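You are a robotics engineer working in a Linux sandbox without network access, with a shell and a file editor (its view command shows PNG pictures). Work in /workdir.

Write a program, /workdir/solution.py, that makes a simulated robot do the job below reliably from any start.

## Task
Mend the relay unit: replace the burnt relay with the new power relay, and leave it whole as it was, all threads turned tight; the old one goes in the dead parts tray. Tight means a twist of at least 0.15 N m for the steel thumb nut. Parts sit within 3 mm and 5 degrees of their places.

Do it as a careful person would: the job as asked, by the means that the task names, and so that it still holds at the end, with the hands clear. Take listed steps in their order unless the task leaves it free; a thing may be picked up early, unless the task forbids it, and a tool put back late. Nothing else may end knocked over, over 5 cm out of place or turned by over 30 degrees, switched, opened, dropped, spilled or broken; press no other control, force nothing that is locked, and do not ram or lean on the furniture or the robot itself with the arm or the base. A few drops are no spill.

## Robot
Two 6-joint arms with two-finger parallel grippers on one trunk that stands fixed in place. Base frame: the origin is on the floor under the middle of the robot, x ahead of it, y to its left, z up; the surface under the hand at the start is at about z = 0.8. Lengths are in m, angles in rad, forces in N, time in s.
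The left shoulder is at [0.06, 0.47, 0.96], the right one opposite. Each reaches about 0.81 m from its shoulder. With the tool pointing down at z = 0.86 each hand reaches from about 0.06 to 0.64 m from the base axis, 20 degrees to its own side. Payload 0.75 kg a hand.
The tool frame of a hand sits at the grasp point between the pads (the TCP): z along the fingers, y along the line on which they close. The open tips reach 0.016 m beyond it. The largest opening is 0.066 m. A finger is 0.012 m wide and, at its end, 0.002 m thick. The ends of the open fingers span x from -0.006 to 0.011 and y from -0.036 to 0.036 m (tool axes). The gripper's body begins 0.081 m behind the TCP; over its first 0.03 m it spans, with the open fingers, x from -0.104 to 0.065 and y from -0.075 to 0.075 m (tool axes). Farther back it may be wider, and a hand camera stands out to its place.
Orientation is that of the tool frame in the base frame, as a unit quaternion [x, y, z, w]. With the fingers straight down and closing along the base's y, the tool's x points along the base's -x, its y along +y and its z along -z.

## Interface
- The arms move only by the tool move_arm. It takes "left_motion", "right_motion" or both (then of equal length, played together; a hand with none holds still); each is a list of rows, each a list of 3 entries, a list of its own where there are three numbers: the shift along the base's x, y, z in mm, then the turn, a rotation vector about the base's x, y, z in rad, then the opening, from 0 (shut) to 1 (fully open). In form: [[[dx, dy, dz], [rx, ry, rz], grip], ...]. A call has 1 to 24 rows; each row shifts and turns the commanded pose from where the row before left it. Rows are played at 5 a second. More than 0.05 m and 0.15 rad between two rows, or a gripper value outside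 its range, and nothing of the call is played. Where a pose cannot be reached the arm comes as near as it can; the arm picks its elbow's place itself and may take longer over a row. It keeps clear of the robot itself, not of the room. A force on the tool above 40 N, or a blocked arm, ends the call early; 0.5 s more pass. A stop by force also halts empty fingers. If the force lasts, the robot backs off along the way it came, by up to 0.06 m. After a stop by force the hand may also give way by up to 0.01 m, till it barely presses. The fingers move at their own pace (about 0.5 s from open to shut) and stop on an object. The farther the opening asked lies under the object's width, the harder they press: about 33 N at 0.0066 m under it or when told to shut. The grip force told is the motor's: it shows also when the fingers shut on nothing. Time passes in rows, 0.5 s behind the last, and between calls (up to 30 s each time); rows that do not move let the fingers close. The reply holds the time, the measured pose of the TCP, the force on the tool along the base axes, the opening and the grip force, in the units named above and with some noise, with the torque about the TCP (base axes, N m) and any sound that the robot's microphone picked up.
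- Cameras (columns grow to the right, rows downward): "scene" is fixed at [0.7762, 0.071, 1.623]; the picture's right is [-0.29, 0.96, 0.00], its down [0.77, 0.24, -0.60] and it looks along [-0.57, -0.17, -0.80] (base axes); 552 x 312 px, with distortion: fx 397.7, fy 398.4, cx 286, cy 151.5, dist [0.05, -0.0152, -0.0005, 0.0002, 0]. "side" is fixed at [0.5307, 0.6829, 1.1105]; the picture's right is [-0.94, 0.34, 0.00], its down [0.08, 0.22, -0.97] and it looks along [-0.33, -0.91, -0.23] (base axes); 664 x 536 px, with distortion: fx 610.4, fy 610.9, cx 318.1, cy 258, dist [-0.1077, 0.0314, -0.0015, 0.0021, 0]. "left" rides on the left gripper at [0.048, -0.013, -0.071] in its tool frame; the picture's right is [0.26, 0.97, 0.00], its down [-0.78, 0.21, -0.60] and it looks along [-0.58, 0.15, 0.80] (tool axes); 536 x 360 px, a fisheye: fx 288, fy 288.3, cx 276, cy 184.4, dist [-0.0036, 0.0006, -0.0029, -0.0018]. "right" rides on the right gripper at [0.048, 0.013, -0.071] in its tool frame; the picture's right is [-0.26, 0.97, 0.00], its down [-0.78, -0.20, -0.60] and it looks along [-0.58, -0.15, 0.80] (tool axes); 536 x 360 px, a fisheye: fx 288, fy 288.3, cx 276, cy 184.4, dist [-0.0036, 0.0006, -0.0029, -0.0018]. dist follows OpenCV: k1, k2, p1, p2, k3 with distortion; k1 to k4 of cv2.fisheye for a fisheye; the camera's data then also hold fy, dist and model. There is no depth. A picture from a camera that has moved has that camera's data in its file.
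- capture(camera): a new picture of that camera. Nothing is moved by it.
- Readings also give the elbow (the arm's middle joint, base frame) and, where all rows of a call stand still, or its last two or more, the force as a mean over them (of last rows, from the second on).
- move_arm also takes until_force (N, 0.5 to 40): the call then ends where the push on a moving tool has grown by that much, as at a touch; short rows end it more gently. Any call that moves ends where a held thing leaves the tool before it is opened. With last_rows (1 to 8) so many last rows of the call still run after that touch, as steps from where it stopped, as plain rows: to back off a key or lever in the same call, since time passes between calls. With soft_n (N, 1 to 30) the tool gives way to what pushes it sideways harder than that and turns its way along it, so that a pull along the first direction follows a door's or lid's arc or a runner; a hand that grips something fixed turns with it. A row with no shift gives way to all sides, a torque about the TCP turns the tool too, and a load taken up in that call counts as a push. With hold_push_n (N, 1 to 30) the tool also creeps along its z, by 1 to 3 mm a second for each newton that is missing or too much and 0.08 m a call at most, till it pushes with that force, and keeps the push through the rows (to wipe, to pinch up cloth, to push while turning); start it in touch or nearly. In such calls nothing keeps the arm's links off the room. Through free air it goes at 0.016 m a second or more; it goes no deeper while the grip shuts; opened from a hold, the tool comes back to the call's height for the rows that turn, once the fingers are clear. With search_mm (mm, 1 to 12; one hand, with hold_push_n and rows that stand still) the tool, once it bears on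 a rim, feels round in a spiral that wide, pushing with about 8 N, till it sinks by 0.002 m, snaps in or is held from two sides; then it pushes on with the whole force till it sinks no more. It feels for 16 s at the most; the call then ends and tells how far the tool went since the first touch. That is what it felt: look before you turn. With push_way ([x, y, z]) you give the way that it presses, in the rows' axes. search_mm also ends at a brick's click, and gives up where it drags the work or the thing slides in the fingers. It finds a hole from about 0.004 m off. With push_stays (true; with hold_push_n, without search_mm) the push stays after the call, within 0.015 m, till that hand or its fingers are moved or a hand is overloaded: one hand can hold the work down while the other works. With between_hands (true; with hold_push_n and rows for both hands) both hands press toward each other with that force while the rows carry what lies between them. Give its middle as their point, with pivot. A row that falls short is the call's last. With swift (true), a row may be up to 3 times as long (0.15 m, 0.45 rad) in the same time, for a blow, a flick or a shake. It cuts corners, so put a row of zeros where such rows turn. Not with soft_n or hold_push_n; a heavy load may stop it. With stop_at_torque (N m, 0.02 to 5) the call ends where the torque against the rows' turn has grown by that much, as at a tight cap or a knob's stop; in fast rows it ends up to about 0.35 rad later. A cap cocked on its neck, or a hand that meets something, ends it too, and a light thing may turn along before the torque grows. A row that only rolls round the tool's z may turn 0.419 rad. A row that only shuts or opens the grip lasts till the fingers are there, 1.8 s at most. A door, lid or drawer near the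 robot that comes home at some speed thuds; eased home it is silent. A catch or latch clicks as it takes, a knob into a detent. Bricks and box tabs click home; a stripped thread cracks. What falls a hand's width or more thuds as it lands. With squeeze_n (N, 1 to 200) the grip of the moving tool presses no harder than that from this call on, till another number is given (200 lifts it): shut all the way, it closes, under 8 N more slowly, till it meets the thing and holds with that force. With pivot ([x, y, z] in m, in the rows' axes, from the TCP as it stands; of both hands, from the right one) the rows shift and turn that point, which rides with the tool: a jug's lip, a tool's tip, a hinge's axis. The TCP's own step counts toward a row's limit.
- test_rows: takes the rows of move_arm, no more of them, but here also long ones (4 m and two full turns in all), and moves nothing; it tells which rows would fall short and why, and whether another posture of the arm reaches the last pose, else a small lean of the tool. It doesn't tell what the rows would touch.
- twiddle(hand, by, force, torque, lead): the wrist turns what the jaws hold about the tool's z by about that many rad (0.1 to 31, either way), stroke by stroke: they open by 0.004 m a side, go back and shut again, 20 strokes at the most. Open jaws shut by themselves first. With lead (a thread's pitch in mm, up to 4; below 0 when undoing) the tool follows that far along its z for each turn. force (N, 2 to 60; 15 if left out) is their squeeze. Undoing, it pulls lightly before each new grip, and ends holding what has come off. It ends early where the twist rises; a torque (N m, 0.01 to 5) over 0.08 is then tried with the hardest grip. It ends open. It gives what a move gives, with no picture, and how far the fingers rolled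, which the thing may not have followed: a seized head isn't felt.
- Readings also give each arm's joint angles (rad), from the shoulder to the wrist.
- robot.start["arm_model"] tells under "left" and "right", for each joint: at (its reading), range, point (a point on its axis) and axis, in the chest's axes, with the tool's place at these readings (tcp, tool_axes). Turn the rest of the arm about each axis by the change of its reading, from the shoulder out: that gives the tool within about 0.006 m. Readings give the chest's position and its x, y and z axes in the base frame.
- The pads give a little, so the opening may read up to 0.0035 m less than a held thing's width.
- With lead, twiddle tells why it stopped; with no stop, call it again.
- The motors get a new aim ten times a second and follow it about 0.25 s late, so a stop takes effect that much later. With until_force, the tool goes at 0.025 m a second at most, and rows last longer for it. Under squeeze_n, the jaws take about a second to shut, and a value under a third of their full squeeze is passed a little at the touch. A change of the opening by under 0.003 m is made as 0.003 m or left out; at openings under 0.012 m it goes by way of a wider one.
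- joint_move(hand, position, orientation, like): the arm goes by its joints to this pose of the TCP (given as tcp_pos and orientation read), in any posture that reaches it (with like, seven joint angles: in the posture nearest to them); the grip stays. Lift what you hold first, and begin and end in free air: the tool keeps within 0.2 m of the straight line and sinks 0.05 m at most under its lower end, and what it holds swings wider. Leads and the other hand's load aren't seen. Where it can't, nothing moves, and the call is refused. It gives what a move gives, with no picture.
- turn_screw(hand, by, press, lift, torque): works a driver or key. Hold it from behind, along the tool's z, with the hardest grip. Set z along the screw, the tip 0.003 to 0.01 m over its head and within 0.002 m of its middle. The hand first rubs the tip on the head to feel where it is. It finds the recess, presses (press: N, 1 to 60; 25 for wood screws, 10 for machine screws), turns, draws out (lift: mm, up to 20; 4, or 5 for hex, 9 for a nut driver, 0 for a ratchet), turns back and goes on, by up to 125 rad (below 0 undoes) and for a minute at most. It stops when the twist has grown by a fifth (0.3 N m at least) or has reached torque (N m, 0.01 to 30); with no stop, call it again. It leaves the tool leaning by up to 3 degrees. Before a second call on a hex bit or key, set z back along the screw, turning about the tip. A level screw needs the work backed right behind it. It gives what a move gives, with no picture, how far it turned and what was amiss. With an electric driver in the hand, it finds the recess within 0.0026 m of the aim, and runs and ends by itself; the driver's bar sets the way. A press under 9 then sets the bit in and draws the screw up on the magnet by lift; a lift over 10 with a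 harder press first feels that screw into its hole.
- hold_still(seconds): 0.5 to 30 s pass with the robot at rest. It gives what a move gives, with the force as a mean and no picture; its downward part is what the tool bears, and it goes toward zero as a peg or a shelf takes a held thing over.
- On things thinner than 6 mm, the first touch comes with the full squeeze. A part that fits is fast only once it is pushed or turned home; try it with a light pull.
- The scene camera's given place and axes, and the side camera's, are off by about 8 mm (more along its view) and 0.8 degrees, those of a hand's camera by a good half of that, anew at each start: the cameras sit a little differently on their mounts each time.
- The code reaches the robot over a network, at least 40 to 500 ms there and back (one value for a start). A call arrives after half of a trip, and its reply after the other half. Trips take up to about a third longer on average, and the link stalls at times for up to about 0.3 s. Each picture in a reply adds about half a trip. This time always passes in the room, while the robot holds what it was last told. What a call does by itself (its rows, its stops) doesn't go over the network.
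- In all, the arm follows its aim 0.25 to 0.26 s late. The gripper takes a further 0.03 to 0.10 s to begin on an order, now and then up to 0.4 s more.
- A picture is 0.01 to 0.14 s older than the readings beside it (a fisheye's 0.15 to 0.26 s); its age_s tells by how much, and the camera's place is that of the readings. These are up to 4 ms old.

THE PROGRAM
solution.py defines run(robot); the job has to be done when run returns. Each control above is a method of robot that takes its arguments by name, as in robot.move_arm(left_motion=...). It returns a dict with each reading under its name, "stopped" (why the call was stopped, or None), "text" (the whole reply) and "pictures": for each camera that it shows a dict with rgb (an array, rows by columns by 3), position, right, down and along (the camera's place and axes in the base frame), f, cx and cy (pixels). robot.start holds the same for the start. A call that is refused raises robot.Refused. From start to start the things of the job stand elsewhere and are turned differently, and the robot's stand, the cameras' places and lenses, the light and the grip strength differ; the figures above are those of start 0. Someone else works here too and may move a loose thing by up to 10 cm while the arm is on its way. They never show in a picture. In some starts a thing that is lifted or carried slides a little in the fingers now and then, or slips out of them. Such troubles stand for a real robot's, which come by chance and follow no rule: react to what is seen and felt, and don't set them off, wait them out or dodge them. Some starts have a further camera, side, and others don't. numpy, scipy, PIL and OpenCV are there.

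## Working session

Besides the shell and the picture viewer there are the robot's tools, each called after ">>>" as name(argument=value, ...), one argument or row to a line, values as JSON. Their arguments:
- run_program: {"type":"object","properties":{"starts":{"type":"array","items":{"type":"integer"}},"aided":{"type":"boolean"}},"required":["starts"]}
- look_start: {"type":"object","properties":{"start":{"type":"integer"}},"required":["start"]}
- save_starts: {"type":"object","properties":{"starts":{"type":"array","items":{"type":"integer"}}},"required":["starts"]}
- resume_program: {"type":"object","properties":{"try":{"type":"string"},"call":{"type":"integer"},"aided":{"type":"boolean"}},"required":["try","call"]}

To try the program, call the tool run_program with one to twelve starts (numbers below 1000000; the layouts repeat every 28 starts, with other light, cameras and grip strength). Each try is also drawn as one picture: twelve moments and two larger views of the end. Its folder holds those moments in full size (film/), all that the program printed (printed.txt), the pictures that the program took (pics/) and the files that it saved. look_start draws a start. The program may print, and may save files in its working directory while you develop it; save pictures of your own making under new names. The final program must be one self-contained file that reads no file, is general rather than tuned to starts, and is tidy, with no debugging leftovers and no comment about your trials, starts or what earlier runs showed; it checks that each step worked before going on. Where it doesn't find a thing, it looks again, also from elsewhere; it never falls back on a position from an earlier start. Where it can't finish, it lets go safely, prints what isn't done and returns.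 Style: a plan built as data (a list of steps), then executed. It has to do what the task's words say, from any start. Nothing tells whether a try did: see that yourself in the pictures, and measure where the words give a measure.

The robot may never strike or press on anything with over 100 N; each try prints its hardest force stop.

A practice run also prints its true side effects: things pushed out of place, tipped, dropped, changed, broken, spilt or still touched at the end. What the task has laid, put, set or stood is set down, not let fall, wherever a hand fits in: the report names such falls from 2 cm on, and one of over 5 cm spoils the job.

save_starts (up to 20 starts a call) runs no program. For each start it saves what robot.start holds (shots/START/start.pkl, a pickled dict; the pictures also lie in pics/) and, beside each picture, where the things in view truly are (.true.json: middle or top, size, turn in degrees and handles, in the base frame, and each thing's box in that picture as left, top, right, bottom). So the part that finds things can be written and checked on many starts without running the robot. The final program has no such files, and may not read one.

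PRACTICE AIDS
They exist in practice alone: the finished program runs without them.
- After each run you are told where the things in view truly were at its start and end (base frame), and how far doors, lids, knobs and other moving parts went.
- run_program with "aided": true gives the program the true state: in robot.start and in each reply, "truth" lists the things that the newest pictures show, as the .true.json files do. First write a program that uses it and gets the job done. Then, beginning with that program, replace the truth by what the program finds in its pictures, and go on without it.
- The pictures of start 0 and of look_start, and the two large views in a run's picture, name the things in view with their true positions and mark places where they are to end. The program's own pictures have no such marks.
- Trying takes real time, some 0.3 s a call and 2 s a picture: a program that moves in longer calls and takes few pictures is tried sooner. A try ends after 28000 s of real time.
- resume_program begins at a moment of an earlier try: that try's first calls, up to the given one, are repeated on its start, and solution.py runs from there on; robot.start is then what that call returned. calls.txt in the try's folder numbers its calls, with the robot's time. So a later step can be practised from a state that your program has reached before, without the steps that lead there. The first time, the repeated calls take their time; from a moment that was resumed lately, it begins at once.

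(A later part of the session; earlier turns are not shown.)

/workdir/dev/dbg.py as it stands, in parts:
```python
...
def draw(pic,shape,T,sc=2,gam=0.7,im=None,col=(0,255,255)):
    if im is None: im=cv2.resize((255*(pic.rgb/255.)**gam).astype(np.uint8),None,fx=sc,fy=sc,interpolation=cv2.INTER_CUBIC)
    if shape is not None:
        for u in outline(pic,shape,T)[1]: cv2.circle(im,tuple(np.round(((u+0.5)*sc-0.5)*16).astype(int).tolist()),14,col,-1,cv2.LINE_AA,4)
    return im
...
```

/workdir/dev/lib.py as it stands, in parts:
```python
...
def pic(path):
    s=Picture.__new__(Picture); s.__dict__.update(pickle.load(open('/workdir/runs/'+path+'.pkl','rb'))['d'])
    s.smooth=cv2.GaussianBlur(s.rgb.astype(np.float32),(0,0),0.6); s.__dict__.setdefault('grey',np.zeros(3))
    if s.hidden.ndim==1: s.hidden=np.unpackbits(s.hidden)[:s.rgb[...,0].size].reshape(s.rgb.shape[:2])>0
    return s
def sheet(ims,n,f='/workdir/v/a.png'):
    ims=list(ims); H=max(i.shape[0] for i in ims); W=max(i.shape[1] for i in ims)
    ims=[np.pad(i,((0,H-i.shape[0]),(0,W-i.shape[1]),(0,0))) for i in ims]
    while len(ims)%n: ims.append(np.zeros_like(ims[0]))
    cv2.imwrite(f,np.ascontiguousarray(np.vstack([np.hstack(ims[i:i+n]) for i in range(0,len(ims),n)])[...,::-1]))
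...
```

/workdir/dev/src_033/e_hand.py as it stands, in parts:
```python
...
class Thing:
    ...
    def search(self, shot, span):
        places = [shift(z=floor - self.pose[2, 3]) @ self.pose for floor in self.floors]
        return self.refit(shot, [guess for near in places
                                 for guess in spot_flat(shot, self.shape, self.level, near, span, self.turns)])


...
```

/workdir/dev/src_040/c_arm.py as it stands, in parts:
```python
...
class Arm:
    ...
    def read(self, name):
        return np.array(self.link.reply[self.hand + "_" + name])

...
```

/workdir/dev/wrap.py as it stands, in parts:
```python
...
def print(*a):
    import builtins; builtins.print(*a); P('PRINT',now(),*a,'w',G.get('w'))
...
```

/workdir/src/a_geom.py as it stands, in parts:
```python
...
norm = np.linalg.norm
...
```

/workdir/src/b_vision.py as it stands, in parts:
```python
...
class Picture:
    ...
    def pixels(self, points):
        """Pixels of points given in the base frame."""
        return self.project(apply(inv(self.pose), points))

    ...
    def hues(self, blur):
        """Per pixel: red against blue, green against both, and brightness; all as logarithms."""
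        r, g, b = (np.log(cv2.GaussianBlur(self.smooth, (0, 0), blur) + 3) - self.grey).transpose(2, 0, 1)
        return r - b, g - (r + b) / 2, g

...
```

```bash
cd /workdir && awk '/^STEP 3 /,0' runs/043_start20/log.txt | grep -v "stroke" | cut -c1-190 | tail -60
```

```text
STEP 3 choose places for the parts #283 t467
  place cover right [400.0 -795.0]
  place thumb nut right [465.0 -410.0]
  place thumb nut right [325.0 -295.0]
STEP 4 take off the left nut #283 t467
   see p054 relay unit OK 0.83/111 d [-0.2 0.8 0.2 4.7 2.7 -0.4] at [381.7 -86.8 800.2] -118.2 T[377 -80 849 y-117.0 t0]
   see p055 relay unit OK 0.87/114 d [0.3 0.3 -0.2 1.9 1.5 1.1] at [382.0 -86.6 800.0] -118.2 T[377 -80 849 y-117.0 t0]
   axis changed by [10.1 -3.8 -0.2] sag [19.0 23.4 0.5] tool z [11.9 -18.0 -999.8]
   creep r [-0.3 0.1 -22.9] True went [-1.1 -0.9 -24.2] F [10.7 15.3  0.4] #305 t498
  grasp right thumb nut w 0.022 f 33.1 hold [0.4 -0.0 19.0] moved [-0.1 -0.2 -0.9] #355 t590
   creep r [0.0 0.0 13.0] True went [-0.1 0.1 12.8] F [-1.5 -2.6 -0.6] #364 t600
   !! #366 t603 ['heard: thud', 'stopped in row 6 (right hand): the held thing left the tool; the commanded pose is now the measured one']
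PRINT #369 t608 Could not take off the left nut: the thumb nut slipped out of the right hand. w 0.022
   sight p058 thumb nut 0.48/52 [426.0 -30.5 895.7] tilt 5 head 50 T[447 -119 807 y-138.0 t180] #378 t624
   sight p061 thumb nut 0.64/218 [415.8 -277.5 812.0] tilt 89 head 121 T[356 -148 892 y-117.0 t0] #388 t644
   sight p064 thumb nut 0.78/91 [426.3 -30.9 901.4] tilt 18 head 49 T[447 -119 807 y-138.0 t180] #398 t665
   sight p067 thumb nut 0.67/255 [642.1 -210.5 814.7] tilt 94 head -60 T[447 -119 807 y-138.0 t180] #408 t686
   sight p070 thumb nut 0.73/245 [621.1 -221.2 811.2] tilt 87 head -85 T[447 -119 807 y-138.0 t180] #418 t707
  place thumb nut right [420.0 -620.0]
  best grip z [ 0.2   0.01 -0.98] y [-0.08  1.   -0.  ] crowd 0 roll 0.4
   creep r [8.4 0.7 -38.9] True went [10.2 1.0 -37.9] F [13.5  5.8  2.7] #429 t725
PRINT #432 t729 Could not take off the left nut: the right fingers missed the thumb nut. w 0.0
   sight p073 thumb nut 0.62/228 [665.3 -243.2 813.3] tilt 101 head -141 T[447 -119 807 y-138.0 t180] #442 t747
   sight p076 thumb nut 0.63/270 [716.4 -144.5 809.1] tilt 90 head 177 T[447 -119 807 y-138.0 t180] #452 t768
PRINT #452 t768 Could not take off the left nut: the right hand does not reach there. w 0.0
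   sight p079 thumb nut 0.57/211 [665.5 -242.9 813.0] tilt 102 head -141 T[447 -119 807 y-138.0 t180] #462 t788
   sight p082 thumb nut 0.70/172 [637.1 -203.2 816.1] tilt 95 head -63 T[447 -119 807 y-138.0 t180] #473 t810
   sight p085 thumb nut 0.65/166 [627.8 -215.9 813.8] tilt 89 head 99 T[447 -119 807 y-138.0 t180] #483 t831
  place thumb nut right [420.0 -620.0]
  best grip z [ 0.39  0.06 -0.92] y [-0.15  0.99  0.  ] crowd 0 roll 0.4
   go off r 0.0008 [-0.2 0.2 -0.1 7.7 -12.3 16.4] #487 t841
   creep r [15.2 2.5 -37.0] True went [14.7 2.2 -36.6] F [-10.9  -5.3   1.5] #493 t849
PRINT #496 t853 Could not take off the left nut: the right fingers missed the thumb nut. w 0.0
   sight p088 thumb nut 1.00/11 [426.0 -31.1 892.3] tilt 3 head 50 T[447 -119 807 y-138.0 t180] #506 t870
   sight p091 thumb nut 0.56/245 [700.2 -172.4 812.6] tilt 92 head 171 T[447 -119 807 y-138.0 t180] #516 t890
PRINT #523 t906 Could not take off the left nut: the right hand does not reach there. w 0.0
PRINT #524 t911 Not done: take off the left nut w 0.0
```

```bash
cd /workdir && cat > /tmp/a.py <<'E'
exec(open('/workdir/dev/lib.py').read())
ims=[]
for k in (56,57,58,62,63,64):
    s=pic('043_start20/p%03d'%k)
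    im=draw(s,None,None,sc=1)
    for t in s.truths:
        if 'nut' in t['name']:
            u=s.pixels(np.array(t['centre'])+[0.005,-0.006,0]); cv2.circle(im,tuple(int(x) for x in u),14,(255,0,0),1)
    ims.append(im)
sheet(ims,3)
E
python3 /tmp/a.py
```

```text
(no output)
```

View /workdir/v/a.png

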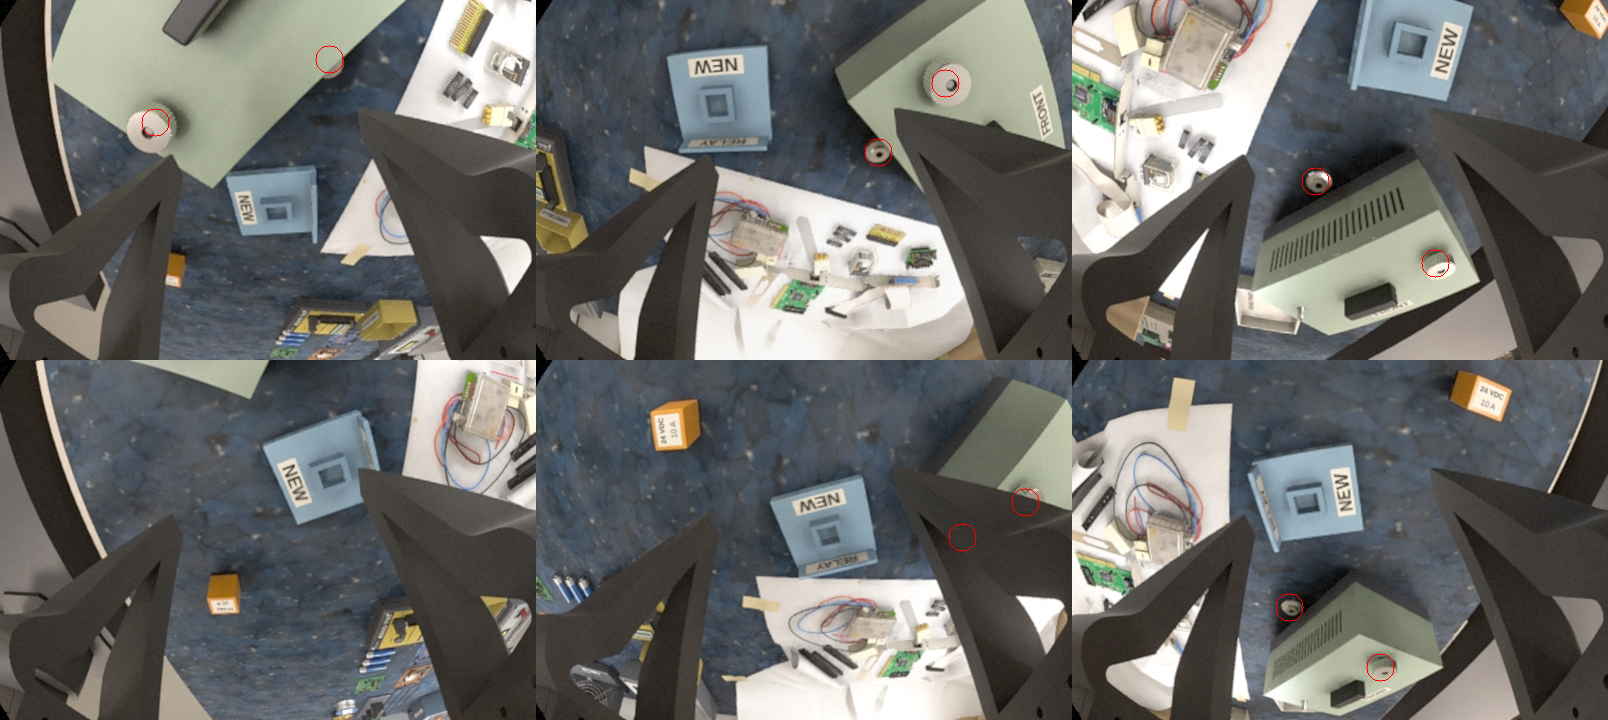

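```bash
cd /workdir && grep -H "slipped" runs/0[34]*/log.txt | sed 's/runs\///; s/\/log.txt:PRINT//' | cut -c1-140; echo; grep -H "sight p.*nut" runs/*/log.txt | sed 's/runs\///; s/\/log.txt://' | grep -v start20 | cut -c1-150
```

```text
032_start0 #110 t207 Could not stand the new relay up: the new relay slipped out of the right hand.
032_start4 #364 t551 Could not take off the right nut: the thumb nut slipped out of the right hand.
033_start10 #358 t611 Could not take off the right nut: the thumb nut slipped out of the right hand.
033_start17 #121 t206 Could not stand the new relay up: the new relay slipped out of the right hand.
033_start4 #663 t925 Could not put the right nut on: the thumb nut slipped out of the right hand.
040_start11 #595 t906 Could not put the cover on: the cover slipped out of the right hand.
040_start11 #629 t962 Could not put the cover on: the cover slipped out of the right hand.
040_start7 #101 t183 Could not stand the new relay up: the new relay slipped out of the right hand.
040_start7 #353 t607 Could not take off the left nut: the thumb nut slipped out of the right hand.
043_start13 #108 t204 Could not stand the new relay up: the new relay slipped out of the right hand. w 0.0272
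043_start13 #1094 t1833 Could not tighten the left nut: the thumb nut slipped out of the right hand. w 0.0223
043_start13 #1174 t1976 The right hand could not clear away: the thumb nut slipped out of the right hand w 0.022
043_start20 #177 t294 Could not stand the new relay up: the new relay slipped out of the right hand. w 0.0281
043_start20 #369 t608 Could not take off the left nut: the thumb nut slipped out of the right hand. w 0.022
043_start27 #151 t247 Could not stand the new relay up: the new relay slipped out of the right hand. w 0.023
043_start5 #410 t650 Could not take off the cover: the cover slipped out of the right hand. w 0.0124
043_start5 #1061 t1566 Could not tighten the right nut: the thumb nut slipped out of the right hand. w 0.0221
043_start5 #1087 t1607 Could not tighten the right nut: the thumb nut slipped out of the right hand. w 0.0221

040_start3   sight p076 thumb nut 0.19/75 [424.9 327.0 809.9] tilt 95 head 169 T[375 321 807 y-32.0 t0] #763 t1026
040_start3   sight p079 thumb nut 0.75/199 [383.5 316.4 807.4] tilt 5 head 3 T[375 321 807 y-32.0 t0] #773 t1046
040_start3   sight p082 thumb nut 0.69/185 [384.8 316.6 807.3] tilt 1 head 2 T[375 321 807 y-32.0 t0] #783 t1066
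040_start7   sight p056 thumb nut 0.83/221 [492.9 -341.9 807.7] tilt 2 head -3 T[492 -340 807 y-57.0 t0] #363 t626
043_start13   sight p093 thumb nut 0.44/153 [327.2 -63.0 895.2] tilt 87 head 78 T[354 -6 892 y-114.0 t0] #968 t1573
043_start13   sight p096 thumb nut 0.73/264 [328.4 -65.3 896.4] tilt 81 head 72 T[354 -6 892 y-114.0 t0] #979 t1596
043_start13   sight p099 thumb nut 0.37/130 [326.1 -64.4 895.7] tilt 90 head 63 T[354 -6 892 y-114.0 t0] #989 t1618
043_start13   sight p102 thumb nut 0.68/219 [582.7 5.6 811.5] tilt 88 head -83 T[354 -6 892 y-114.0 t0] #1000 t1641
043_start13   sight p105 thumb nut 0.43/147 [327.6 -65.2 895.6] tilt 87 head 66 T[354 -6 892 y-114.0 t0] #1010 t1664
043_start13   sight p108 thumb nut 0.47/190 [414.7 51.6 814.3] tilt 89 head -169 T[354 -6 892 y-114.0 t0] #1021 t1686
043_start13   sight p111 thumb nut 0.44/159 [401.5 82.0 811.9] tilt 93 head 99 T[354 -6 892 y-114.0 t0] #1031 t1709
043_start13   sight p114 thumb nut 0.67/181 [597.9 -72.6 810.5] tilt 11 head -0 T[354 -6 892 y-114.0 t0] #1041 t1731
043_start13   sight p117 thumb nut 0.64/122 [603.7 -77.5 810.6] tilt 47 head -138 T[354 -6 892 y-114.0 t0] #1052 t1755
043_start13   sight p120 thumb nut 0.79/159 [314.0 -148.3 893.4] tilt 2 head 2 T[312 -139 892 y-95.0 t0] #1062 t1776
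043_start13   sight p123 thumb nut 0.66/176 [313.7 -147.2 892.9] tilt 2 head -0 T[312 -139 892 y-95.0 t0] #1072 t1800
043_start13   sight p129 thumb nut 0.64/171 [349.5 -42.3 893.9] tilt 1 head -4 T[345 -34 892 y-114.0 t0] #1104 t1852
043_start13   sight p132 thumb nut 0.76/203 [349.0 -42.5 894.1] tilt 4 head 3 T[345 -34 892 y-114.0 t0] #1115 t1875
043_start13   sight p135 thumb nut 0.82/219 [349.1 -42.5 893.7] tilt 2 head 5 T[345 -34 892 y-114.0 t0] #1125 t1896
043_start13   sight p139 thumb nut 0.76/204 [348.8 -42.5 893.4] tilt 2 head -3 T[345 -34 892 y-114.0 t0] #1139 t1923
043_start22   sight p096 thumb nut 0.90/241 [439.2 -21.7 893.7] tilt 3 head 2 T[440 -20 894 y-167.0 t0] #1091 t1598
043_start5   sight p102 thumb nut 0.69/183 [287.0 -94.2 892.0] tilt 2 head 3 T[298 -100 892 y-77.0 t0] #901 t1343
043_start5   sight p108 thumb nut 0.65/174 [285.0 -95.1 892.0] tilt 3 head 3 T[296 -100 892 y-80.0 t0] #972 t1438
043_start5   sight p114 thumb nut 0.66/176 [284.0 -95.5 892.0] tilt 2 head -2 T[295 -101 892 y-83.0 t0] #1046 t1541
043_start5   sight p117 thumb nut 0.69/185 [274.6 -106.7 892.2] tilt 3 head 3 T[286 -112 892 y-86.0 t0] #1070 t1580
```

```bash
cd /workdir && awk '/^STEP 14 /,0' runs/043_start22/log.txt | cut -c1-170 | head -48; echo ======; awk '/^STEP 15 /,0' runs/043_start13/log.txt | cut -c1-170 | head -24
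```

```text
STEP 14 put the left nut on #925 t1357
   see p085 thumb nut OK 0.93/83 d [-1.0 0.1 0.0 -1.4 -4.5 -0.0] at [539.1 300.8 797.9] -19.4 T[539 303 807 y44.0 t0]
   see p086 thumb nut OK 0.87/77 d [0.6 -0.4 0.1 0.4 0.5 -0.0] at [539.7 300.4 798.1] -19.4 T[539 303 807 y44.0 t0]
   creep l [2.7 -1.0 -24.9] True went [2.6 -0.8 -24.3] F [-8.3  2.3  1.1] #938 t1378
  grasp left thumb nut w 0.0226 f 31.2 hold [1.5 0.0 20.4] moved [0.7 -0.3 -0.1] #939 t1379
   creep l [0.0 0.0 20.0] True went [1.5 0.1 20.9] F [ 9.8 -3.8 -2.6] #943 t1384
   look p087 thumb nut dhold [-0.6 0.3 -0.1 0.4 6.2 -0.1] hold [0.9 0.3 20.3] fit 0.98/60 T[540 303 828 y44.0 t1]
   look p088 thumb nut dhold [-0.3 0.1 0.8 -0.1 2.0 0.0] hold [0.6 0.5 21.0] fit 0.81/51 T[434 -2 933 y10.0 t2]
   see p088 relay unit OK 0.97/190 d [0.5 0.1 -0.1 3.3 -1.1 -0.6] at [439.6 -76.6 799.8] -76.0 T[441 -74 849 y-76.0 t0]
   go off l 0.0007 [-0.2 -0.2 -4.7 18.5 11.9 -12.6] #962 t1408
   look p089 thumb nut dhold [0.0 0.0 -0.1 -1.0 -0.8 0.1] hold [0.6 0.5 20.9] fit 0.84/53 T[434 -3 916 y12.0 t2]
   see p089 relay unit OK 0.93/174 d [-0.2 -0.0 0.0 0.1 -0.1 -0.1] at [439.3 -76.6 799.8] -76.0 T[441 -74 849 y-76.0 t0]
   look p090 thumb nut dhold [0.0 -0.0 -0.0 0.8 1.0 -0.1] hold [0.6 0.4 20.9] fit 0.84/53 T[433 -2 912 y12.0 t2]
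   see p090 relay unit OK 0.93/166 d [0.2 -0.0 0.3 -0.4 0.4 -0.0] at [439.6 -76.7 800.0] -76.0 T[441 -74 849 y-76.0 t0]
   look p091 thumb nut dhold [-0.1 0.1 0.2 -2.4 -1.6 0.3] hold [0.5 0.5 21.1] fit 0.84/53 T[434 -3 912 y12.0 t2]
   see p091 relay unit OK 0.93/168 d [-0.1 0.1 -0.3 0.7 -0.9 0.1] at [439.5 -76.5 799.7] -76.0 T[441 -74 849 y-76.0 t0]
  lined [-0.5 0.1 -0.1 19.3 17.0 -12.5] #988 t1435
   creep l [-0.0 -0.0 -14.0] False went [1.6 0.1 -12.6] F [ 15.3 -15.    5.2] #1007 t1458
  seated [2.0 -0.6 -1.8 -48.7 -45.2 19.0] #1007 t1458
  release left thumb nut [436.4 -6.5 889.0] z [-45.6 48.2 997.8] #1009 t1460
STEP 15 tighten the left nut #1009 t1460
   see p092 relay unit OK 0.90/214 d [-0.1 -0.1 0.6 -3.2 3.3 -0.3] at [439.3 -76.6 800.3] -76.1 T[441 -74 849 y-76.0 t0]
   see p093 relay unit OK 0.88/203 d [0.2 -0.0 -0.4 -0.9 0.1 -0.1] at [439.5 -76.7 799.9] -76.1 T[441 -74 849 y-76.0 t0]
   axis changed by [0.1 5.4 -0.8] sag [15.3 -22.2 4.0] tool z [71.7 -77.8 -994.4]
   creep l [-1.4 1.5 -14.1] True went [-1.7 1.4 -15.3] F [ 13.5 -15.4   1.3] #1034 t1490
   stroke 5.1 5.50 False turned 5.49 err [-0.7 0.4 -0.5] #1038 t1498
   stroke 4.3 5.50 False turned 5.50 err [0.6 0.5 -1.2] #1047 t1514
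   stroke 3.4 5.50 False turned 5.49 err [0.4 -0.9 -0.8] #1055 t1530
   stroke 2.5 5.50 False turned 5.49 err [-0.1 -0.5 -2.3] #1061 t1544
   stroke 1.6 5.50 False turned 5.49 err [0.4 0.9 1.5] #1075 t1566
   !! #1080 t1575 ['left hand out of reach, approached as far as the arm can: row 3 (row 3: the arm is stretched; short by 0.006 m and 0.0 rad)']
PRINT #1080 t1575 Could not tighten the left nut: the left fingers missed the thumb nut. w 0.0
   sight p096 thumb nut 0.90/241 [439.2 -21.7 893.7] tilt 3 head 2 T[440 -20 894 y-167.0 t0] #1091 t1598
   see p097 thumb nut OK 0.90/80 d [1.0 -1.7 -2.7 0.4 2.9 -0.0] at [440.6 -23.6 883.6] -52.3 T[440 -20 894 y-167.0 t0]
   see p098 thumb nut OK 0.84/75 d [-0.2 0.2 0.7 1.9 3.5 -0.0] at [440.4 -23.4 884.2] -52.4 T[440 -20 894 y-167.0 t0]
   go off l 0.0008 [1.0 -1.6 7.7 -21.6 -12.2 -8.5] #1108 t1621
   creep l [3.7 -5.0 -16.9] True went [3.1 -4.1 -18.3] F [ 5.1 -5.9  1.1] #1111 t1625
  grasp left thumb nut w 0.0226 f 31.4 hold [-0.1 0.0 18.8] moved [-0.3 0.0 0.1] #1112 t1626
   !! #1119 t1635 ['left hand out of reach, approached as far as the arm can: row 2 (row 2: the arm is stretched; short by 0.003 m and 0.0 rad)']
   !! #1123 t1640 ['left hand out of reach, approached as far as the arm can: row 1 (row 1: the arm is stretched; short by 0.005 m and 0.0 rad)']
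   creep l [0.0 0.0 20.0] False went [-3.4 -0.6 1.8] F [-0.4 -6.1 -8.8] #1123 t1640
   look p099 thumb nut dhold [-0.7 0.2 -0.2 -4.0 -17.6 0.6] hold [-0.8 0.2 18.6] fit 1.00/60 T[435 -18 894 y-166.0 t0]
   !! #1126 t1643 ['stopped in row 4 (left hand): the force on the tool passed its limit at 40 N (the readings are from after the stop); the commanded']
PRINT #1127 t1645 Could not tighten the left nut: the left arm was stopped: stopped in row 4 (left hand): the force on the tool passed its limit at 40 N (the readings are
   !! #1128 t1646 ['stopped in row 4 (left hand): the force on the tool passed its limit at 40 N (the readings are from after the stop); the commanded']
PRINT #1129 t1648 Could not tighten the left nut: the left arm was stopped: stopped in row 4 (left hand): the force on the tool passed its limit at 40 N (the readings are
   !! #1130 t1650 ['stopped in row 4 (left hand): the force on the tool passed its limit at 40 N (the readings are from after the stop); the commanded']
PRINT #1131 t1651 Could not tighten the left nut: the left arm was stopped: stopped in row 4 (left hand): the force on the tool passed its limit at 40 N (the readings are
======
STEP 15 tighten the left nut #877 t1409
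   go off r 0.003 [-0.2 -0.5 5.4 8.4 -7.0 4.4] #878 t1410
   see p089 relay unit OK 0.87/218 d [0.2 0.3 -0.6 3.8 0.5 4.4] at [365.1 -109.3 799.6] -79.5 T[362 -102 849 y-79.0 t0]
   see p090 relay unit OK 0.77/183 d [-0.8 -0.3 0.4 -1.7 13.8 3.0] at [364.3 -109.6 800.0] -79.3 T[362 -102 849 y-79.0 t0]
   axis changed by [-19.4 -7.4 0.3] sag [19.8 27.5 0.1] tool z [-32.9 -17.8 -999.3]
   creep r [0.4 -0.0 -17.5] True went [-0.4 -1.7 -19.6] F [2.4 4.  2.8] #892 t1428
   stroke 5.1 5.50 False turned 5.50 err [-1.4 -1.4 0.5] #899 t1439
   stroke 4.3 5.50 False turned 5.49 err [-4.2 -1.8 0.9] #906 t1453
   stroke 3.4 5.50 False turned 5.47 err [-3.6 -2.6 1.5] #915 t1471
   stroke 2.5 5.50 False turned 5.49 err [-0.5 3.0 -0.5] #923 t1487
   stroke 1.6 5.50 False turned 5.48 err [-1.4 1.2 2.3] #928 t1500
   stroke 0.8 5.50 False turned 5.48 err [-1.1 -3.0 0.2] #933 t1513
   stroke 0.0 5.50 False turned 5.49 err [-4.2 2.0 -1.2] #944 t1532
   !! #949 t1541 ['stopped in row 4 (right hand): the held thing left the tool; the commanded pose is now the measured one']
   stroke 0.0 5.50 True turned 1.51 err [9.4 -8.6 -3.1] #951 t1544
PRINT #957 t1552 Could not tighten the left nut: the right fingers missed the thumb nut. w 0.0
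   sight p093 thumb nut 0.44/153 [327.2 -63.0 895.2] tilt 87 head 78 T[354 -6 892 y-114.0 t0] #968 t1573
   sight p096 thumb nut 0.73/264 [328.4 -65.3 896.4] tilt 81 head 72 T[354 -6 892 y-114.0 t0] #979 t1596
   sight p099 thumb nut 0.37/130 [326.1 -64.4 895.7] tilt 90 head 63 T[354 -6 892 y-114.0 t0] #989 t1618
   sight p102 thumb nut 0.68/219 [582.7 5.6 811.5] tilt 88 head -83 T[354 -6 892 y-114.0 t0] #1000 t1641
PRINT #1000 t1641 Could not tighten the left nut: the right hand does not reach there. w 0.0
   sight p105 thumb nut 0.43/147 [327.6 -65.2 895.6] tilt 87 head 66 T[354 -6 892 y-114.0 t0] #1010 t1664
   sight p108 thumb nut 0.47/190 [414.7 51.6 814.3] tilt 89 head -169 T[354 -6 892 y-114.0 t0] #1021 t1686
   sight p111 thumb nut 0.44/159 [401.5 82.0 811.9] tilt 93 head 99 T[354 -6 892 y-114.0 t0] #1031 t1709
```

```bash
cd /workdir && ls dev; ls runs | head -60 | tr '\n' ' '; grep -l "twist\|torque" runs/*/log.txt runs/*/printed.txt | tr '\n' ' '; python3 - <<'E'
import re,glob,numpy as np
for f in sorted(glob.glob('/workdir/runs/04[03]*/log.txt')):
    cur=None
    for l in open(f):
        m=re.search(r'axis changed by \[(.*?)\].*tool z \[(.*?)\]',l)
        if m or l.startswith('STEP'):
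            if cur and cur[2]:
                e=np.array(cur[2]); print(f.split('/')[3],step,'axis %.0f lean %.0f'%(cur[0],cur[1]),'n',len(e),'err rms %.1f max %.1f'%(np.sqrt((e**2).mean()),e.max()))
            cur=None
            if m: cur=[np.linalg.norm([float(x) for x in m.group(1).split()]),np.linalg.norm([float(x) for x in m.group(2).split()][:2]),[]]
            else: step=l.split()[1]
        m=re.search(r'stroke .* -?5.50 False.*err \[(.*?)\]',l)
        if m and cur: cur[2].append(np.linalg.norm([float(x) for x in m.group(1).split()][:2]))
E
```

```text
an1.py
an10.py
an11.py
an12.py
an13.py
an14.py
an15.py
an16.py
an17.py
an18.py
an19.py
an2.py
an20.py
an21.py
an22.py
an23.py
an24.py
an25.py
an26.py
an27.py
an28.py
an29.py
an3.py
an30.py
an31.py
an32.py
an33.py
an34.py
an35.py
an4.py
an5.py
an6.py
an7.py
an8.py
an9.py
base0.py
bundle.py
dbg.py
e1.py
e10.py
e11.py
e12.py
e13.py
e14.py
e15.py
e16.py
e17.py
e2.py
e20.py
e3.py
e4.py
e5.py
e6.py
e7.py
e8.py
e9.py
ed.py
he005.pkl
kin.py
lib.py
lint.py
open.pkl
pk.py
plot.py
relay_ref.pkl
res005.pkl
res005b.pkl
src_033
src_040
t_brown.py
t_flat.py
t_nut.py
t_place.py
t_relay.py
truth.py
v0.py
wrap.py
x.py
x_drop.py
x_seat.py
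003_start3 005_start0 005_start1 005_start2 005_start4 005_start5 005_start7 006_start15 006_start44 007_start9 008_start15 009_start15 010_start15 011_start15 012_start15 013_start15 014_start15 015_start15 016_start15 017_start15 018_start15 019_start15 020_start15 021_start15 022_start15 023_start15 024_start15 025_start15 026_start15 027_start15 028_start0 028_start21 028_start22 028_start4 029_start1 029_start10 029_start11 029_start12 029_start13 029_start17 029_start2 029_start3 029_start5 029_start6 029_start7 029_start8 030_start0 030_start10 030_start15 030_start4 031_start0 031_start10 031_start15 032_start0 032_start10 032_start17 032_start4 033_start0 033_start10 033_start17 runs/022_start15/log.txt runs/031_start15/log.txt runs/033_start0/log.txt runs/033_start10/log.txt runs/033_start17/log.txt runs/034_start17/log.txt runs/040_start11/log.txt runs/040_start25/log.txt runs/040_start3/log.txt runs/040_start7/log.txt runs/041_start25/log.txt runs/042_start25/log.txt runs/043_start1/log.txt runs/043_start10/log.txt runs/043_start12/log.txt runs/043_start13/log.txt runs/043_start2/log.txt runs/043_start22/log.txt runs/043_start27/log.txt runs/043_start5/log.txt runs/043_start8/log.txt runs/003_start3/printed.txt 040_start11 4 axis 4 lean 25 n 7 err rms 1.6 max 2.7
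040_start11 5 axis 5 lean 3 n 7 err rms 1.8 max 3.2
040_start11 13 axis 20 lean 34 n 6 err rms 1.8 max 2.9
040_start11 15 axis 31 lean 66 n 6 err rms 1.9 max 2.7
040_start25 4 axis 3 lean 83 n 7 err rms 1.9 max 2.5
040_start25 5 axis 1 lean 28 n 7 err rms 1.6 max 2.6
040_start25 13 axis 10 lean 20 n 6 err rms 1.8 max 3.2
040_start25 15 axis 28 lean 55 n 6 err rms 1.1 max 1.8
040_start3 4 axis 3 lean 10 n 7 err rms 1.4 max 2.0
040_start3 5 axis 1 lean 13 n 7 err rms 1.4 max 2.0
040_start3 13 axis 29 lean 58 n 7 err rms 2.0 max 3.1
040_start3 15 axis 11 lean 26 n 6 err rms 1.6 max 2.1
040_start7 4 axis 23 lean 52 n 7 err rms 1.1 max 1.5
040_start7 5 axis 24 lean 48 n 7 err rms 0.9 max 1.3
040_start7 13 axis 24 lean 45 n 7 err rms 1.9 max 2.9
040_start7 15 axis 27 lean 65 n 6 err rms 1.6 max 2.5
043_start1 4 axis 3 lean 10 n 7 err rms 1.6 max 3.0
043_start1 5 axis 0 lean 5 n 7 err rms 1.6 max 2.8
043_start1 13 axis 3 lean 7 n 6 err rms 1.1 max 1.5
043_start1 15 axis 26 lean 44 n 7 err rms 1.4 max 2.3
043_start10 4 axis 1 lean 8 n 7 err rms 2.0 max 2.9
043_start10 5 axis 3 lean 10 n 7 err rms 1.4 max 2.0
043_start10 13 axis 34 lean 58 n 6 err rms 1.7 max 1.8
043_start10 15 axis 1 lean 10 n 7 err rms 2.3 max 3.1
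043_start12 4 axis 4 lean 12 n 7 err rms 2.4 max 4.3
043_start12 5 axis 10 lean 25 n 7 err rms 1.5 max 2.6
043_start12 13 axis 2 lean 7 n 6 err rms 2.7 max 4.1
043_start12 15 axis 25 lean 48 n 7 err rms 1.7 max 3.3
043_start13 4 axis 21 lean 37 n 7 err rms 1.6 max 2.3
043_start13 5 axis 1 lean 9 n 7 err rms 1.5 max 2.7
043_start13 13 axis 31 lean 60 n 7 err rms 2.8 max 4.7
043_start17 4 axis 1 lean 3 n 7 err rms 2.0 max 3.0
043_start17 5 axis 2 lean 10 n 7 err rms 1.5 max 3.0
043_start2 4 axis 1 lean 6 n 7 err rms 1.9 max 3.4
043_start2 5 axis 4 lean 5 n 7 err rms 1.9 max 2.2
043_start2 13 axis 5 lean 30 n 6 err rms 1.6 max 2.4
043_start2 15 axis 22 lean 41 n 6 err rms 2.6 max 3.3
043_start22 4 axis 1 lean 85 n 7 err rms 1.4 max 2.5
043_start22 5 axis 6 lean 14 n 7 err rms 1.8 max 2.6
043_start22 13 axis 2 lean 8 n 7 err rms 1.8 max 2.1
043_start27 4 axis 5 lean 9 n 7 err rms 1.9 max 3.1
043_start27 5 axis 15 lean 28 n 7 err rms 1.5 max 2.3
043_start27 13 axis 13 lean 35 n 6 err rms 1.4 max 1.9
043_start27 15 axis 7 lean 10 n 6 err rms 2.0 max 2.9
043_start5 4 axis 2 lean 10 n 7 err rms 2.3 max 3.1
043_start5 5 axis 3 lean 13 n 7 err rms 1.4 max 2.2
043_start5 13 axis 24 lean 70 n 6 err rms 1.6 max 2.8
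043_start7 4 axis 4 lean 9 n 7 err rms 1.6 max 3.1
043_start7 5 axis 2 lean 7 n 7 err rms 1.0 max 1.9
043_start8 4 axis 3 lean 13 n 7 err rms 1.8 max 3.0
043_start8 5 axis 2 lean 19 n 7 err rms 1.8 max 3.1
043_start8 13 axis 2 lean 9 n 6 err rms 1.3 max 2.6
043_start8 15 axis 35 lean 67 n 7 err rms 2.4 max 2.9
```

```bash
cd /workdir && cut -c1-200 runs/022_start15/log.txt | tail -50; grep -n "twist\|torque" runs/031_start15/log.txt | head -5 | cut -c1-250; cat dev/x_drop.py | head -40
```

```text
d t 631.5 p [ 320.74 -114.02  903.34] F [4.6, 2.6, 3.8] T [-0.25, 0.17, 0.04] w 0.0125 32.8 roll -0.557 None []
[  1.85  -0.02   0.15  11.   -16.82   4.39]
d t 632.5 p [ 320.74 -113.72  902.95] F [5.0, 2.4, 8.6] T [-0.17, 0.25, 0.06] w 0.0125 33.0 roll -0.555 None []
[  1.99   0.41  -0.24  12.32 -18.24   1.5 ]
[('unit ', [0.319, -0.116, 0.864], -99.0, 0), ('relay', [0.319, -0.116, 0.849], -100.0, 0)]
e [-0.17  0.01 -0.55  0.83 -8.34 -0.07] 0.86 154
[('unit ', [0.318, -0.116, 0.864], -100.0, 0), ('relay', [0.319, -0.116, 0.849], -100.0, 0)]
n0 [ 3.06  1.61 -1.79  0.1   0.98 -0.  ] 0.95 84
nut t 647.6 p [ 269.51 -411.28  816.86] F [-0.8, 1.6, 5.4] T [0.03, 0.01, -0.04] w 0.0224 32.8 roll 0.194 None []
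n1 [-0.21 -0.29 -1.    0.66  6.65  0.01] 0.95 58
H [-0.8  -0.43 17.64] [-0.01  0.   -1.  ]
n2 [ 0.5  -0.87  0.06 -3.31 -2.76  3.7 ] 0.87 117
n3h [-0.29 -0.02  0.67 -2.75 -5.04  0.  ] 0.92 54
n3 [-1.05  0.49  0.03  5.09  9.27 -5.01] 0.79 176
[-0.    0.11  2.39] [0.01 0.01 1.  ]
d t 675.1 p [ 320.68 -185.76  917.68] F [4.6, 4.9, 0.2] T [-0.04, 0.06, 0.1] w 0.0218 32.8 roll -2.704 None []
[-0.27  0.1   1.09]
d t 676.2 p [ 320.99 -185.47  916.31] F [3.7, 3.2, 1.0] T [-0.04, 0.1, 0.05] w 0.0218 33.3 roll -2.704 None []
[ 0.11  0.44 -0.29]
d t 677.2 p [ 321.11 -185.49  914.84] F [3.2, 2.3, 1.6] T [-0.04, 0.08, -0.02] w 0.0218 32.8 roll -2.704 None []
[ 0.29  0.51 -1.76]
d t 678.3 p [ 321.12 -185.3   913.76] F [1.6, 1.7, 2.5] T [-0.04, 0.12, 0.05] w 0.0218 33.2 roll -2.704 None []
[ 0.34  0.74 -2.84]
d t 679.3 p [ 320.54 -185.81  910.57] F [0.5, 0.0, 2.1] T [-0.05, 0.09, 0.04] w 0.0218 33.0 roll -2.704 None []
[-0.21  0.24 -6.04]
d t 680.3 p [ 320.96 -185.52  909.29] F [0.2, 0.8, 2.5] T [-0.05, 0.08, 0.06] w 0.0218 33.1 roll -2.704 None []
[ 0.2   0.57 -7.32]
d t 681.4 p [ 320.57 -185.82  907.89] F [0.9, 0.4, 2.1] T [0.02, 0.12, 0.04] w 0.0218 33.1 roll -2.704 None []
[-0.19  0.26 -8.72]
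d t 682.5 p [ 320.66 -185.82  907.78] F [0.2, 0.4, 6.0] T [-0.01, 0.11, 0.03] w 0.0218 32.9 roll -2.704 None []
[-0.09  0.23 -8.83]
d t 683.5 p [ 320.77 -185.82  907.79] F [3.7, 1.5, 10.8] T [-0.11, 0.15, -0.02] w 0.0218 32.8 roll -2.704 None []
[ 0.01  0.26 -8.81]
[('steel', [0.328, -0.412, 0.807], -6.0, 0), ('steel', [0.319, -0.187, 0.898], -179.0, 0)]
t t 688.4 p [ 320.8  -185.94  905.63] F [0.9, 1.2, 7.2] T [-0.03, -0.05, 0.09] w 0.0221 17.6 roll 2.78 None []
[('steel', [0.328, -0.412, 0.807], -6.0, 0), ('steel', [0.319, -0.187, 0.897], -132.0, 0), ('relay', [0.319, -0.116, 0.849], -100.0, 0)]
t t 699.2 p [ 320.11 -186.98  907.17] F [-2.1, -3.9, 0.4] T [-0.06, 0.08, 0.07] w 0.0227 12.5 roll 2.794 None []
[('steel', [0.328, -0.412, 0.807], -6.0, 0), ('steel', [0.319, -0.187, 0.897], -84.0, 0), ('relay', [0.319, -0.116, 0.849], -100.0, 0)]
t t 710.0 p [ 320.68 -186.31  905.27] F [4.4, 4.5, 3.1] T [-0.02, 0.12, 0.08] w 0.0224 12.7 roll 2.782 None []
[('steel', [0.328, -0.412, 0.807], -6.0, 0), ('steel', [0.319, -0.187, 0.896], -39.0, 0), ('relay', [0.319, -0.116, 0.849], -100.0, 0)]
t t 723.0 p [ 320.59 -185.92  904.7 ] F [7.0, 6.9, -0.6] T [-0.04, 0.12, 0.05] w 0.0221 15.2 roll 2.784 None []
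[('steel', [0.328, -0.412, 0.807], -6.0, 0), ('steel', [0.319, -0.187, 0.895], 18.0, 0), ('relay', [0.319, -0.116, 0.849], -100.0, 0)]
t t 735.6 p [ 320.34 -186.58  904.49] F [-0.5, -1.8, -0.5] T [-0.04, 0.0, 0.1] w 0.0227 12.6 roll 2.784 None []
[('steel', [0.328, -0.412, 0.807], -6.0, 0), ('steel', [0.319, -0.187, 0.894], 67.0, 0), ('relay', [0.319, -0.116, 0.849], -100.0, 0)]
t t 749.3 p [ 320.19 -187.38  903.52] F [-1.9, -2.0, 0.7] T [0.11, 0.06, 0.08] w 0.0224 12.6 roll 2.78 None []
[('steel', [0.328, -0.412, 0.807], -6.0, 0), ('steel', [0.319, -0.187, 0.893], 110.0, 0), ('relay', [0.319, -0.116, 0.849], -100.0, 0)]
t t 762.4 p [ 321.31 -184.51  901.51] F [-4.0, -4.1, 0.8] T [0.11, 0.03, 0.15] w 0.0221 15.1 roll 2.789 None []
[('steel', [0.328, -0.412, 0.807], -6.0, 0), ('steel', [0.319, -0.187, 0.892], 171.0, 0), ('relay', [0.319, -0.116, 0.849], -100.0, 0)]
t t 774.3 p [ 324.75 -198.94  901.77] F [-2.6, -3.3, 1.6] T [0.03, 0.02, 0.0] w 0.0144 12.1 roll -1.094 stopped in row 5 (right hand): the torque grew by the amount asked; the commanded pose is now th
[('steel', [0.328, -0.412, 0.807], -6.0, 0), ('steel', [0.319, -0.187, 0.892], 157.0, 0), ('relay', [0.319, -0.116, 0.849], -100.0, 0)]
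150:   !! #677 t951 ['stopped in row 14 (right hand): the torque grew by the amount asked; the commanded pose is now the measured one']
152:   !! #685 t962 ['stopped in row 5 (right hand): the torque grew by the amount asked; the commanded pose is now the measured one']
154:   !! #690 t969 ['stopped in row 6 (right hand): the torque grew by the amount asked; the commanded pose is now the measured one']
200:   !! #876 t1205 ['stopped in row 14 (right hand): the torque grew by the amount asked; the commanded pose is now the measured one']
202:   !! #884 t1215 ['stopped in row 3 (right hand): the torque grew by the amount asked; the commanded pose is now the measured one']

def fling(h,way):
    step=np.r_[unit(way)*0.025,0,0,0]
    rows=[[(step[:3]/MM).tolist(),[0,0,0],0.0 if i<2 else (h.width+0.008)/0.066] for i in range(4)]+[[[0,0,0],[0,0,0],0.6]]*3
    h.link.call('move_arm',**{h.hand+'_motion':rows}); h.load=None; h.grip=1.0
def seen(name,near):
    T=[t for t in G['job'].link.robot.seen if name in t['name']]
    return min(T,key=lambda t:norm(np.array(t['centre'][:2])-near[:2])) if T else None
def views(h,name,near,n=4):
    h.travel(h.view(near,0.09,1.03),0.02); s=h.look(); t=seen(name,near); s.truth=t; s.unit=G['job'].unit.pose; s.near=near; _keep(s); P('FELL',name,'p%03d'%s.k,t and (t['centre'],t['yaw'],t['tilt']),'from',mm(near))
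    if t is None: return None
    c=np.array(t['centre'])+BIAS
    for back,roll in RELAY_VIEWS[:n]:
        h.travel(h.view(c,back,0.95,roll),0.02); s=h.look(); s.truth=t; s.unit=G['job'].unit.pose; _keep(s)
    return t
def run(robot):
    job=G['job']=load(robot,'/workdir/runs/%s/c08.pkl'%CASE); h=job.right; rng=np.random.default_rng(SEED)
    u=job.unit.pose[:3,3]; spot=np.array([0.33,u[1]-0.3,0.97]) if ON_BENCH else apply(job.unit.pose,[0.0,-0.02,0.17])
    h.travel(pose(h.tool[:3,:3],spot-[0,0.04,0]),0.01); fling(h,np.array([0,1.,0])); views(h,'burnt',spot,5)
    job.link.overview('scene'); 
    nut=job.nuts[1]; down=Shape(1.5).ring(0,0,10,11.8).ring(0,0,15,3.3).ring(0,0,15,7.2).drum(0,0,0,10,11.6); up=nut.shape
    for k in range(N):
        h.grip=0.64
        job.approach(h,nut,lambda:h.view(nut.pose[:3,3],0,0.8+0.0195))
        h.close_in(h.view(nut.pose[:3,3],0,nut.pose[2,3]+(0.0195 if nut.shape is up else 0.018)),short=0.005); h.grasp(nut); h.slide(UP*0.02)
        a=rng.uniform(0,6.3); way=np.array([np.cos(a),np.sin(a),0]); p=np.array([0.36,-0.36,0.946])
        h.travel(h.view(p-way*0.05,0,0.946),0.01); fling(h,way)
        t=views(h,'nut',p,3 if k<2 else 0)
        if t is None: break
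        if 20<t['tilt']<160:
            t=views(h,'nut',p,5); c=np.array(t['centre'])+BIAS; h.grip=0.8; ax=np.radians(t['yaw'])
            break
        nut.shape=up if t['tilt']<20 else down; nut.pose=shift(*(np.array(t['centre'][:2])+BIAS[:2]),0.798)
        job.search(h,nut,0.02)
    job.pick(h,job.relay,lambda:h.within_roll(job.relay.pose@pose(ALONG,UP*0.047)))
    spot=apply(job.unit.pose,[0.02,-0.02,0.16]); h.travel(pose(job.unit.pose[:3,:3]@ALONG,spot-[0,0.04,0]),0.01); fling(h,np.array([0,1.,0])); views(h,'power',spot,5)
CASE='033_start17'; SEED=1; N=12; ON_BENCH=True; BIAS=np.array([0.006,0,0])
```

```bash
cd /workdir && cat > /tmp/a.py <<'E'
exec(open('/workdir/dev/lib.py').read())
def steel(s):
    warm,green,light=s.hues(0.8)
    return (np.abs(warm)<0.25)&(np.abs(green)<0.06)&(light>0.3)&~s.hidden
ims=[]
for r,k in (('043_start20',57),('043_start20',58),('043_start20',64),('040_start3',77),('040_start7',55),('043_start13',119),('043_start5',101),('043_start22',95),('040_start3',81)):
    s=pic(r+'/p%03d'%k)
    im=draw(s,None,None,sc=1); m=steel(s)
    cs,_=cv2.findContours(m.astype(np.uint8),cv2.RETR_LIST,cv2.CHAIN_APPROX_NONE); cv2.drawContours(im,cs,-1,(255,0,0),1)
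    ims.append(im)
    w,g,l=s.hues(0.8)
    for t in s.truths:
        if 'nut' in t['name']:
            u=s.pixels(np.array(t['centre'])+[0.0,0,0.0])
    print(r,k,np.exp(s.grey))
sheet(ims,3)
E
python3 /tmp/a.py
```

```text
043_start20 57 [38.45 35.62 31.91]
043_start20 58 [38.41 35.36 31.66]
043_start20 64 [35.03 31.48 27.81]
040_start3 77 [54.42 55.27 55.64]
040_start7 55 [44.26 38.73 33.73]
043_start13 119 [36.45 33.31 28.62]
043_start5 101 [23.38 23.14 21.13]
043_start22 95 [39.85 37.49 33.14]
040_start3 81 [39.31 39.19 37.58]
```

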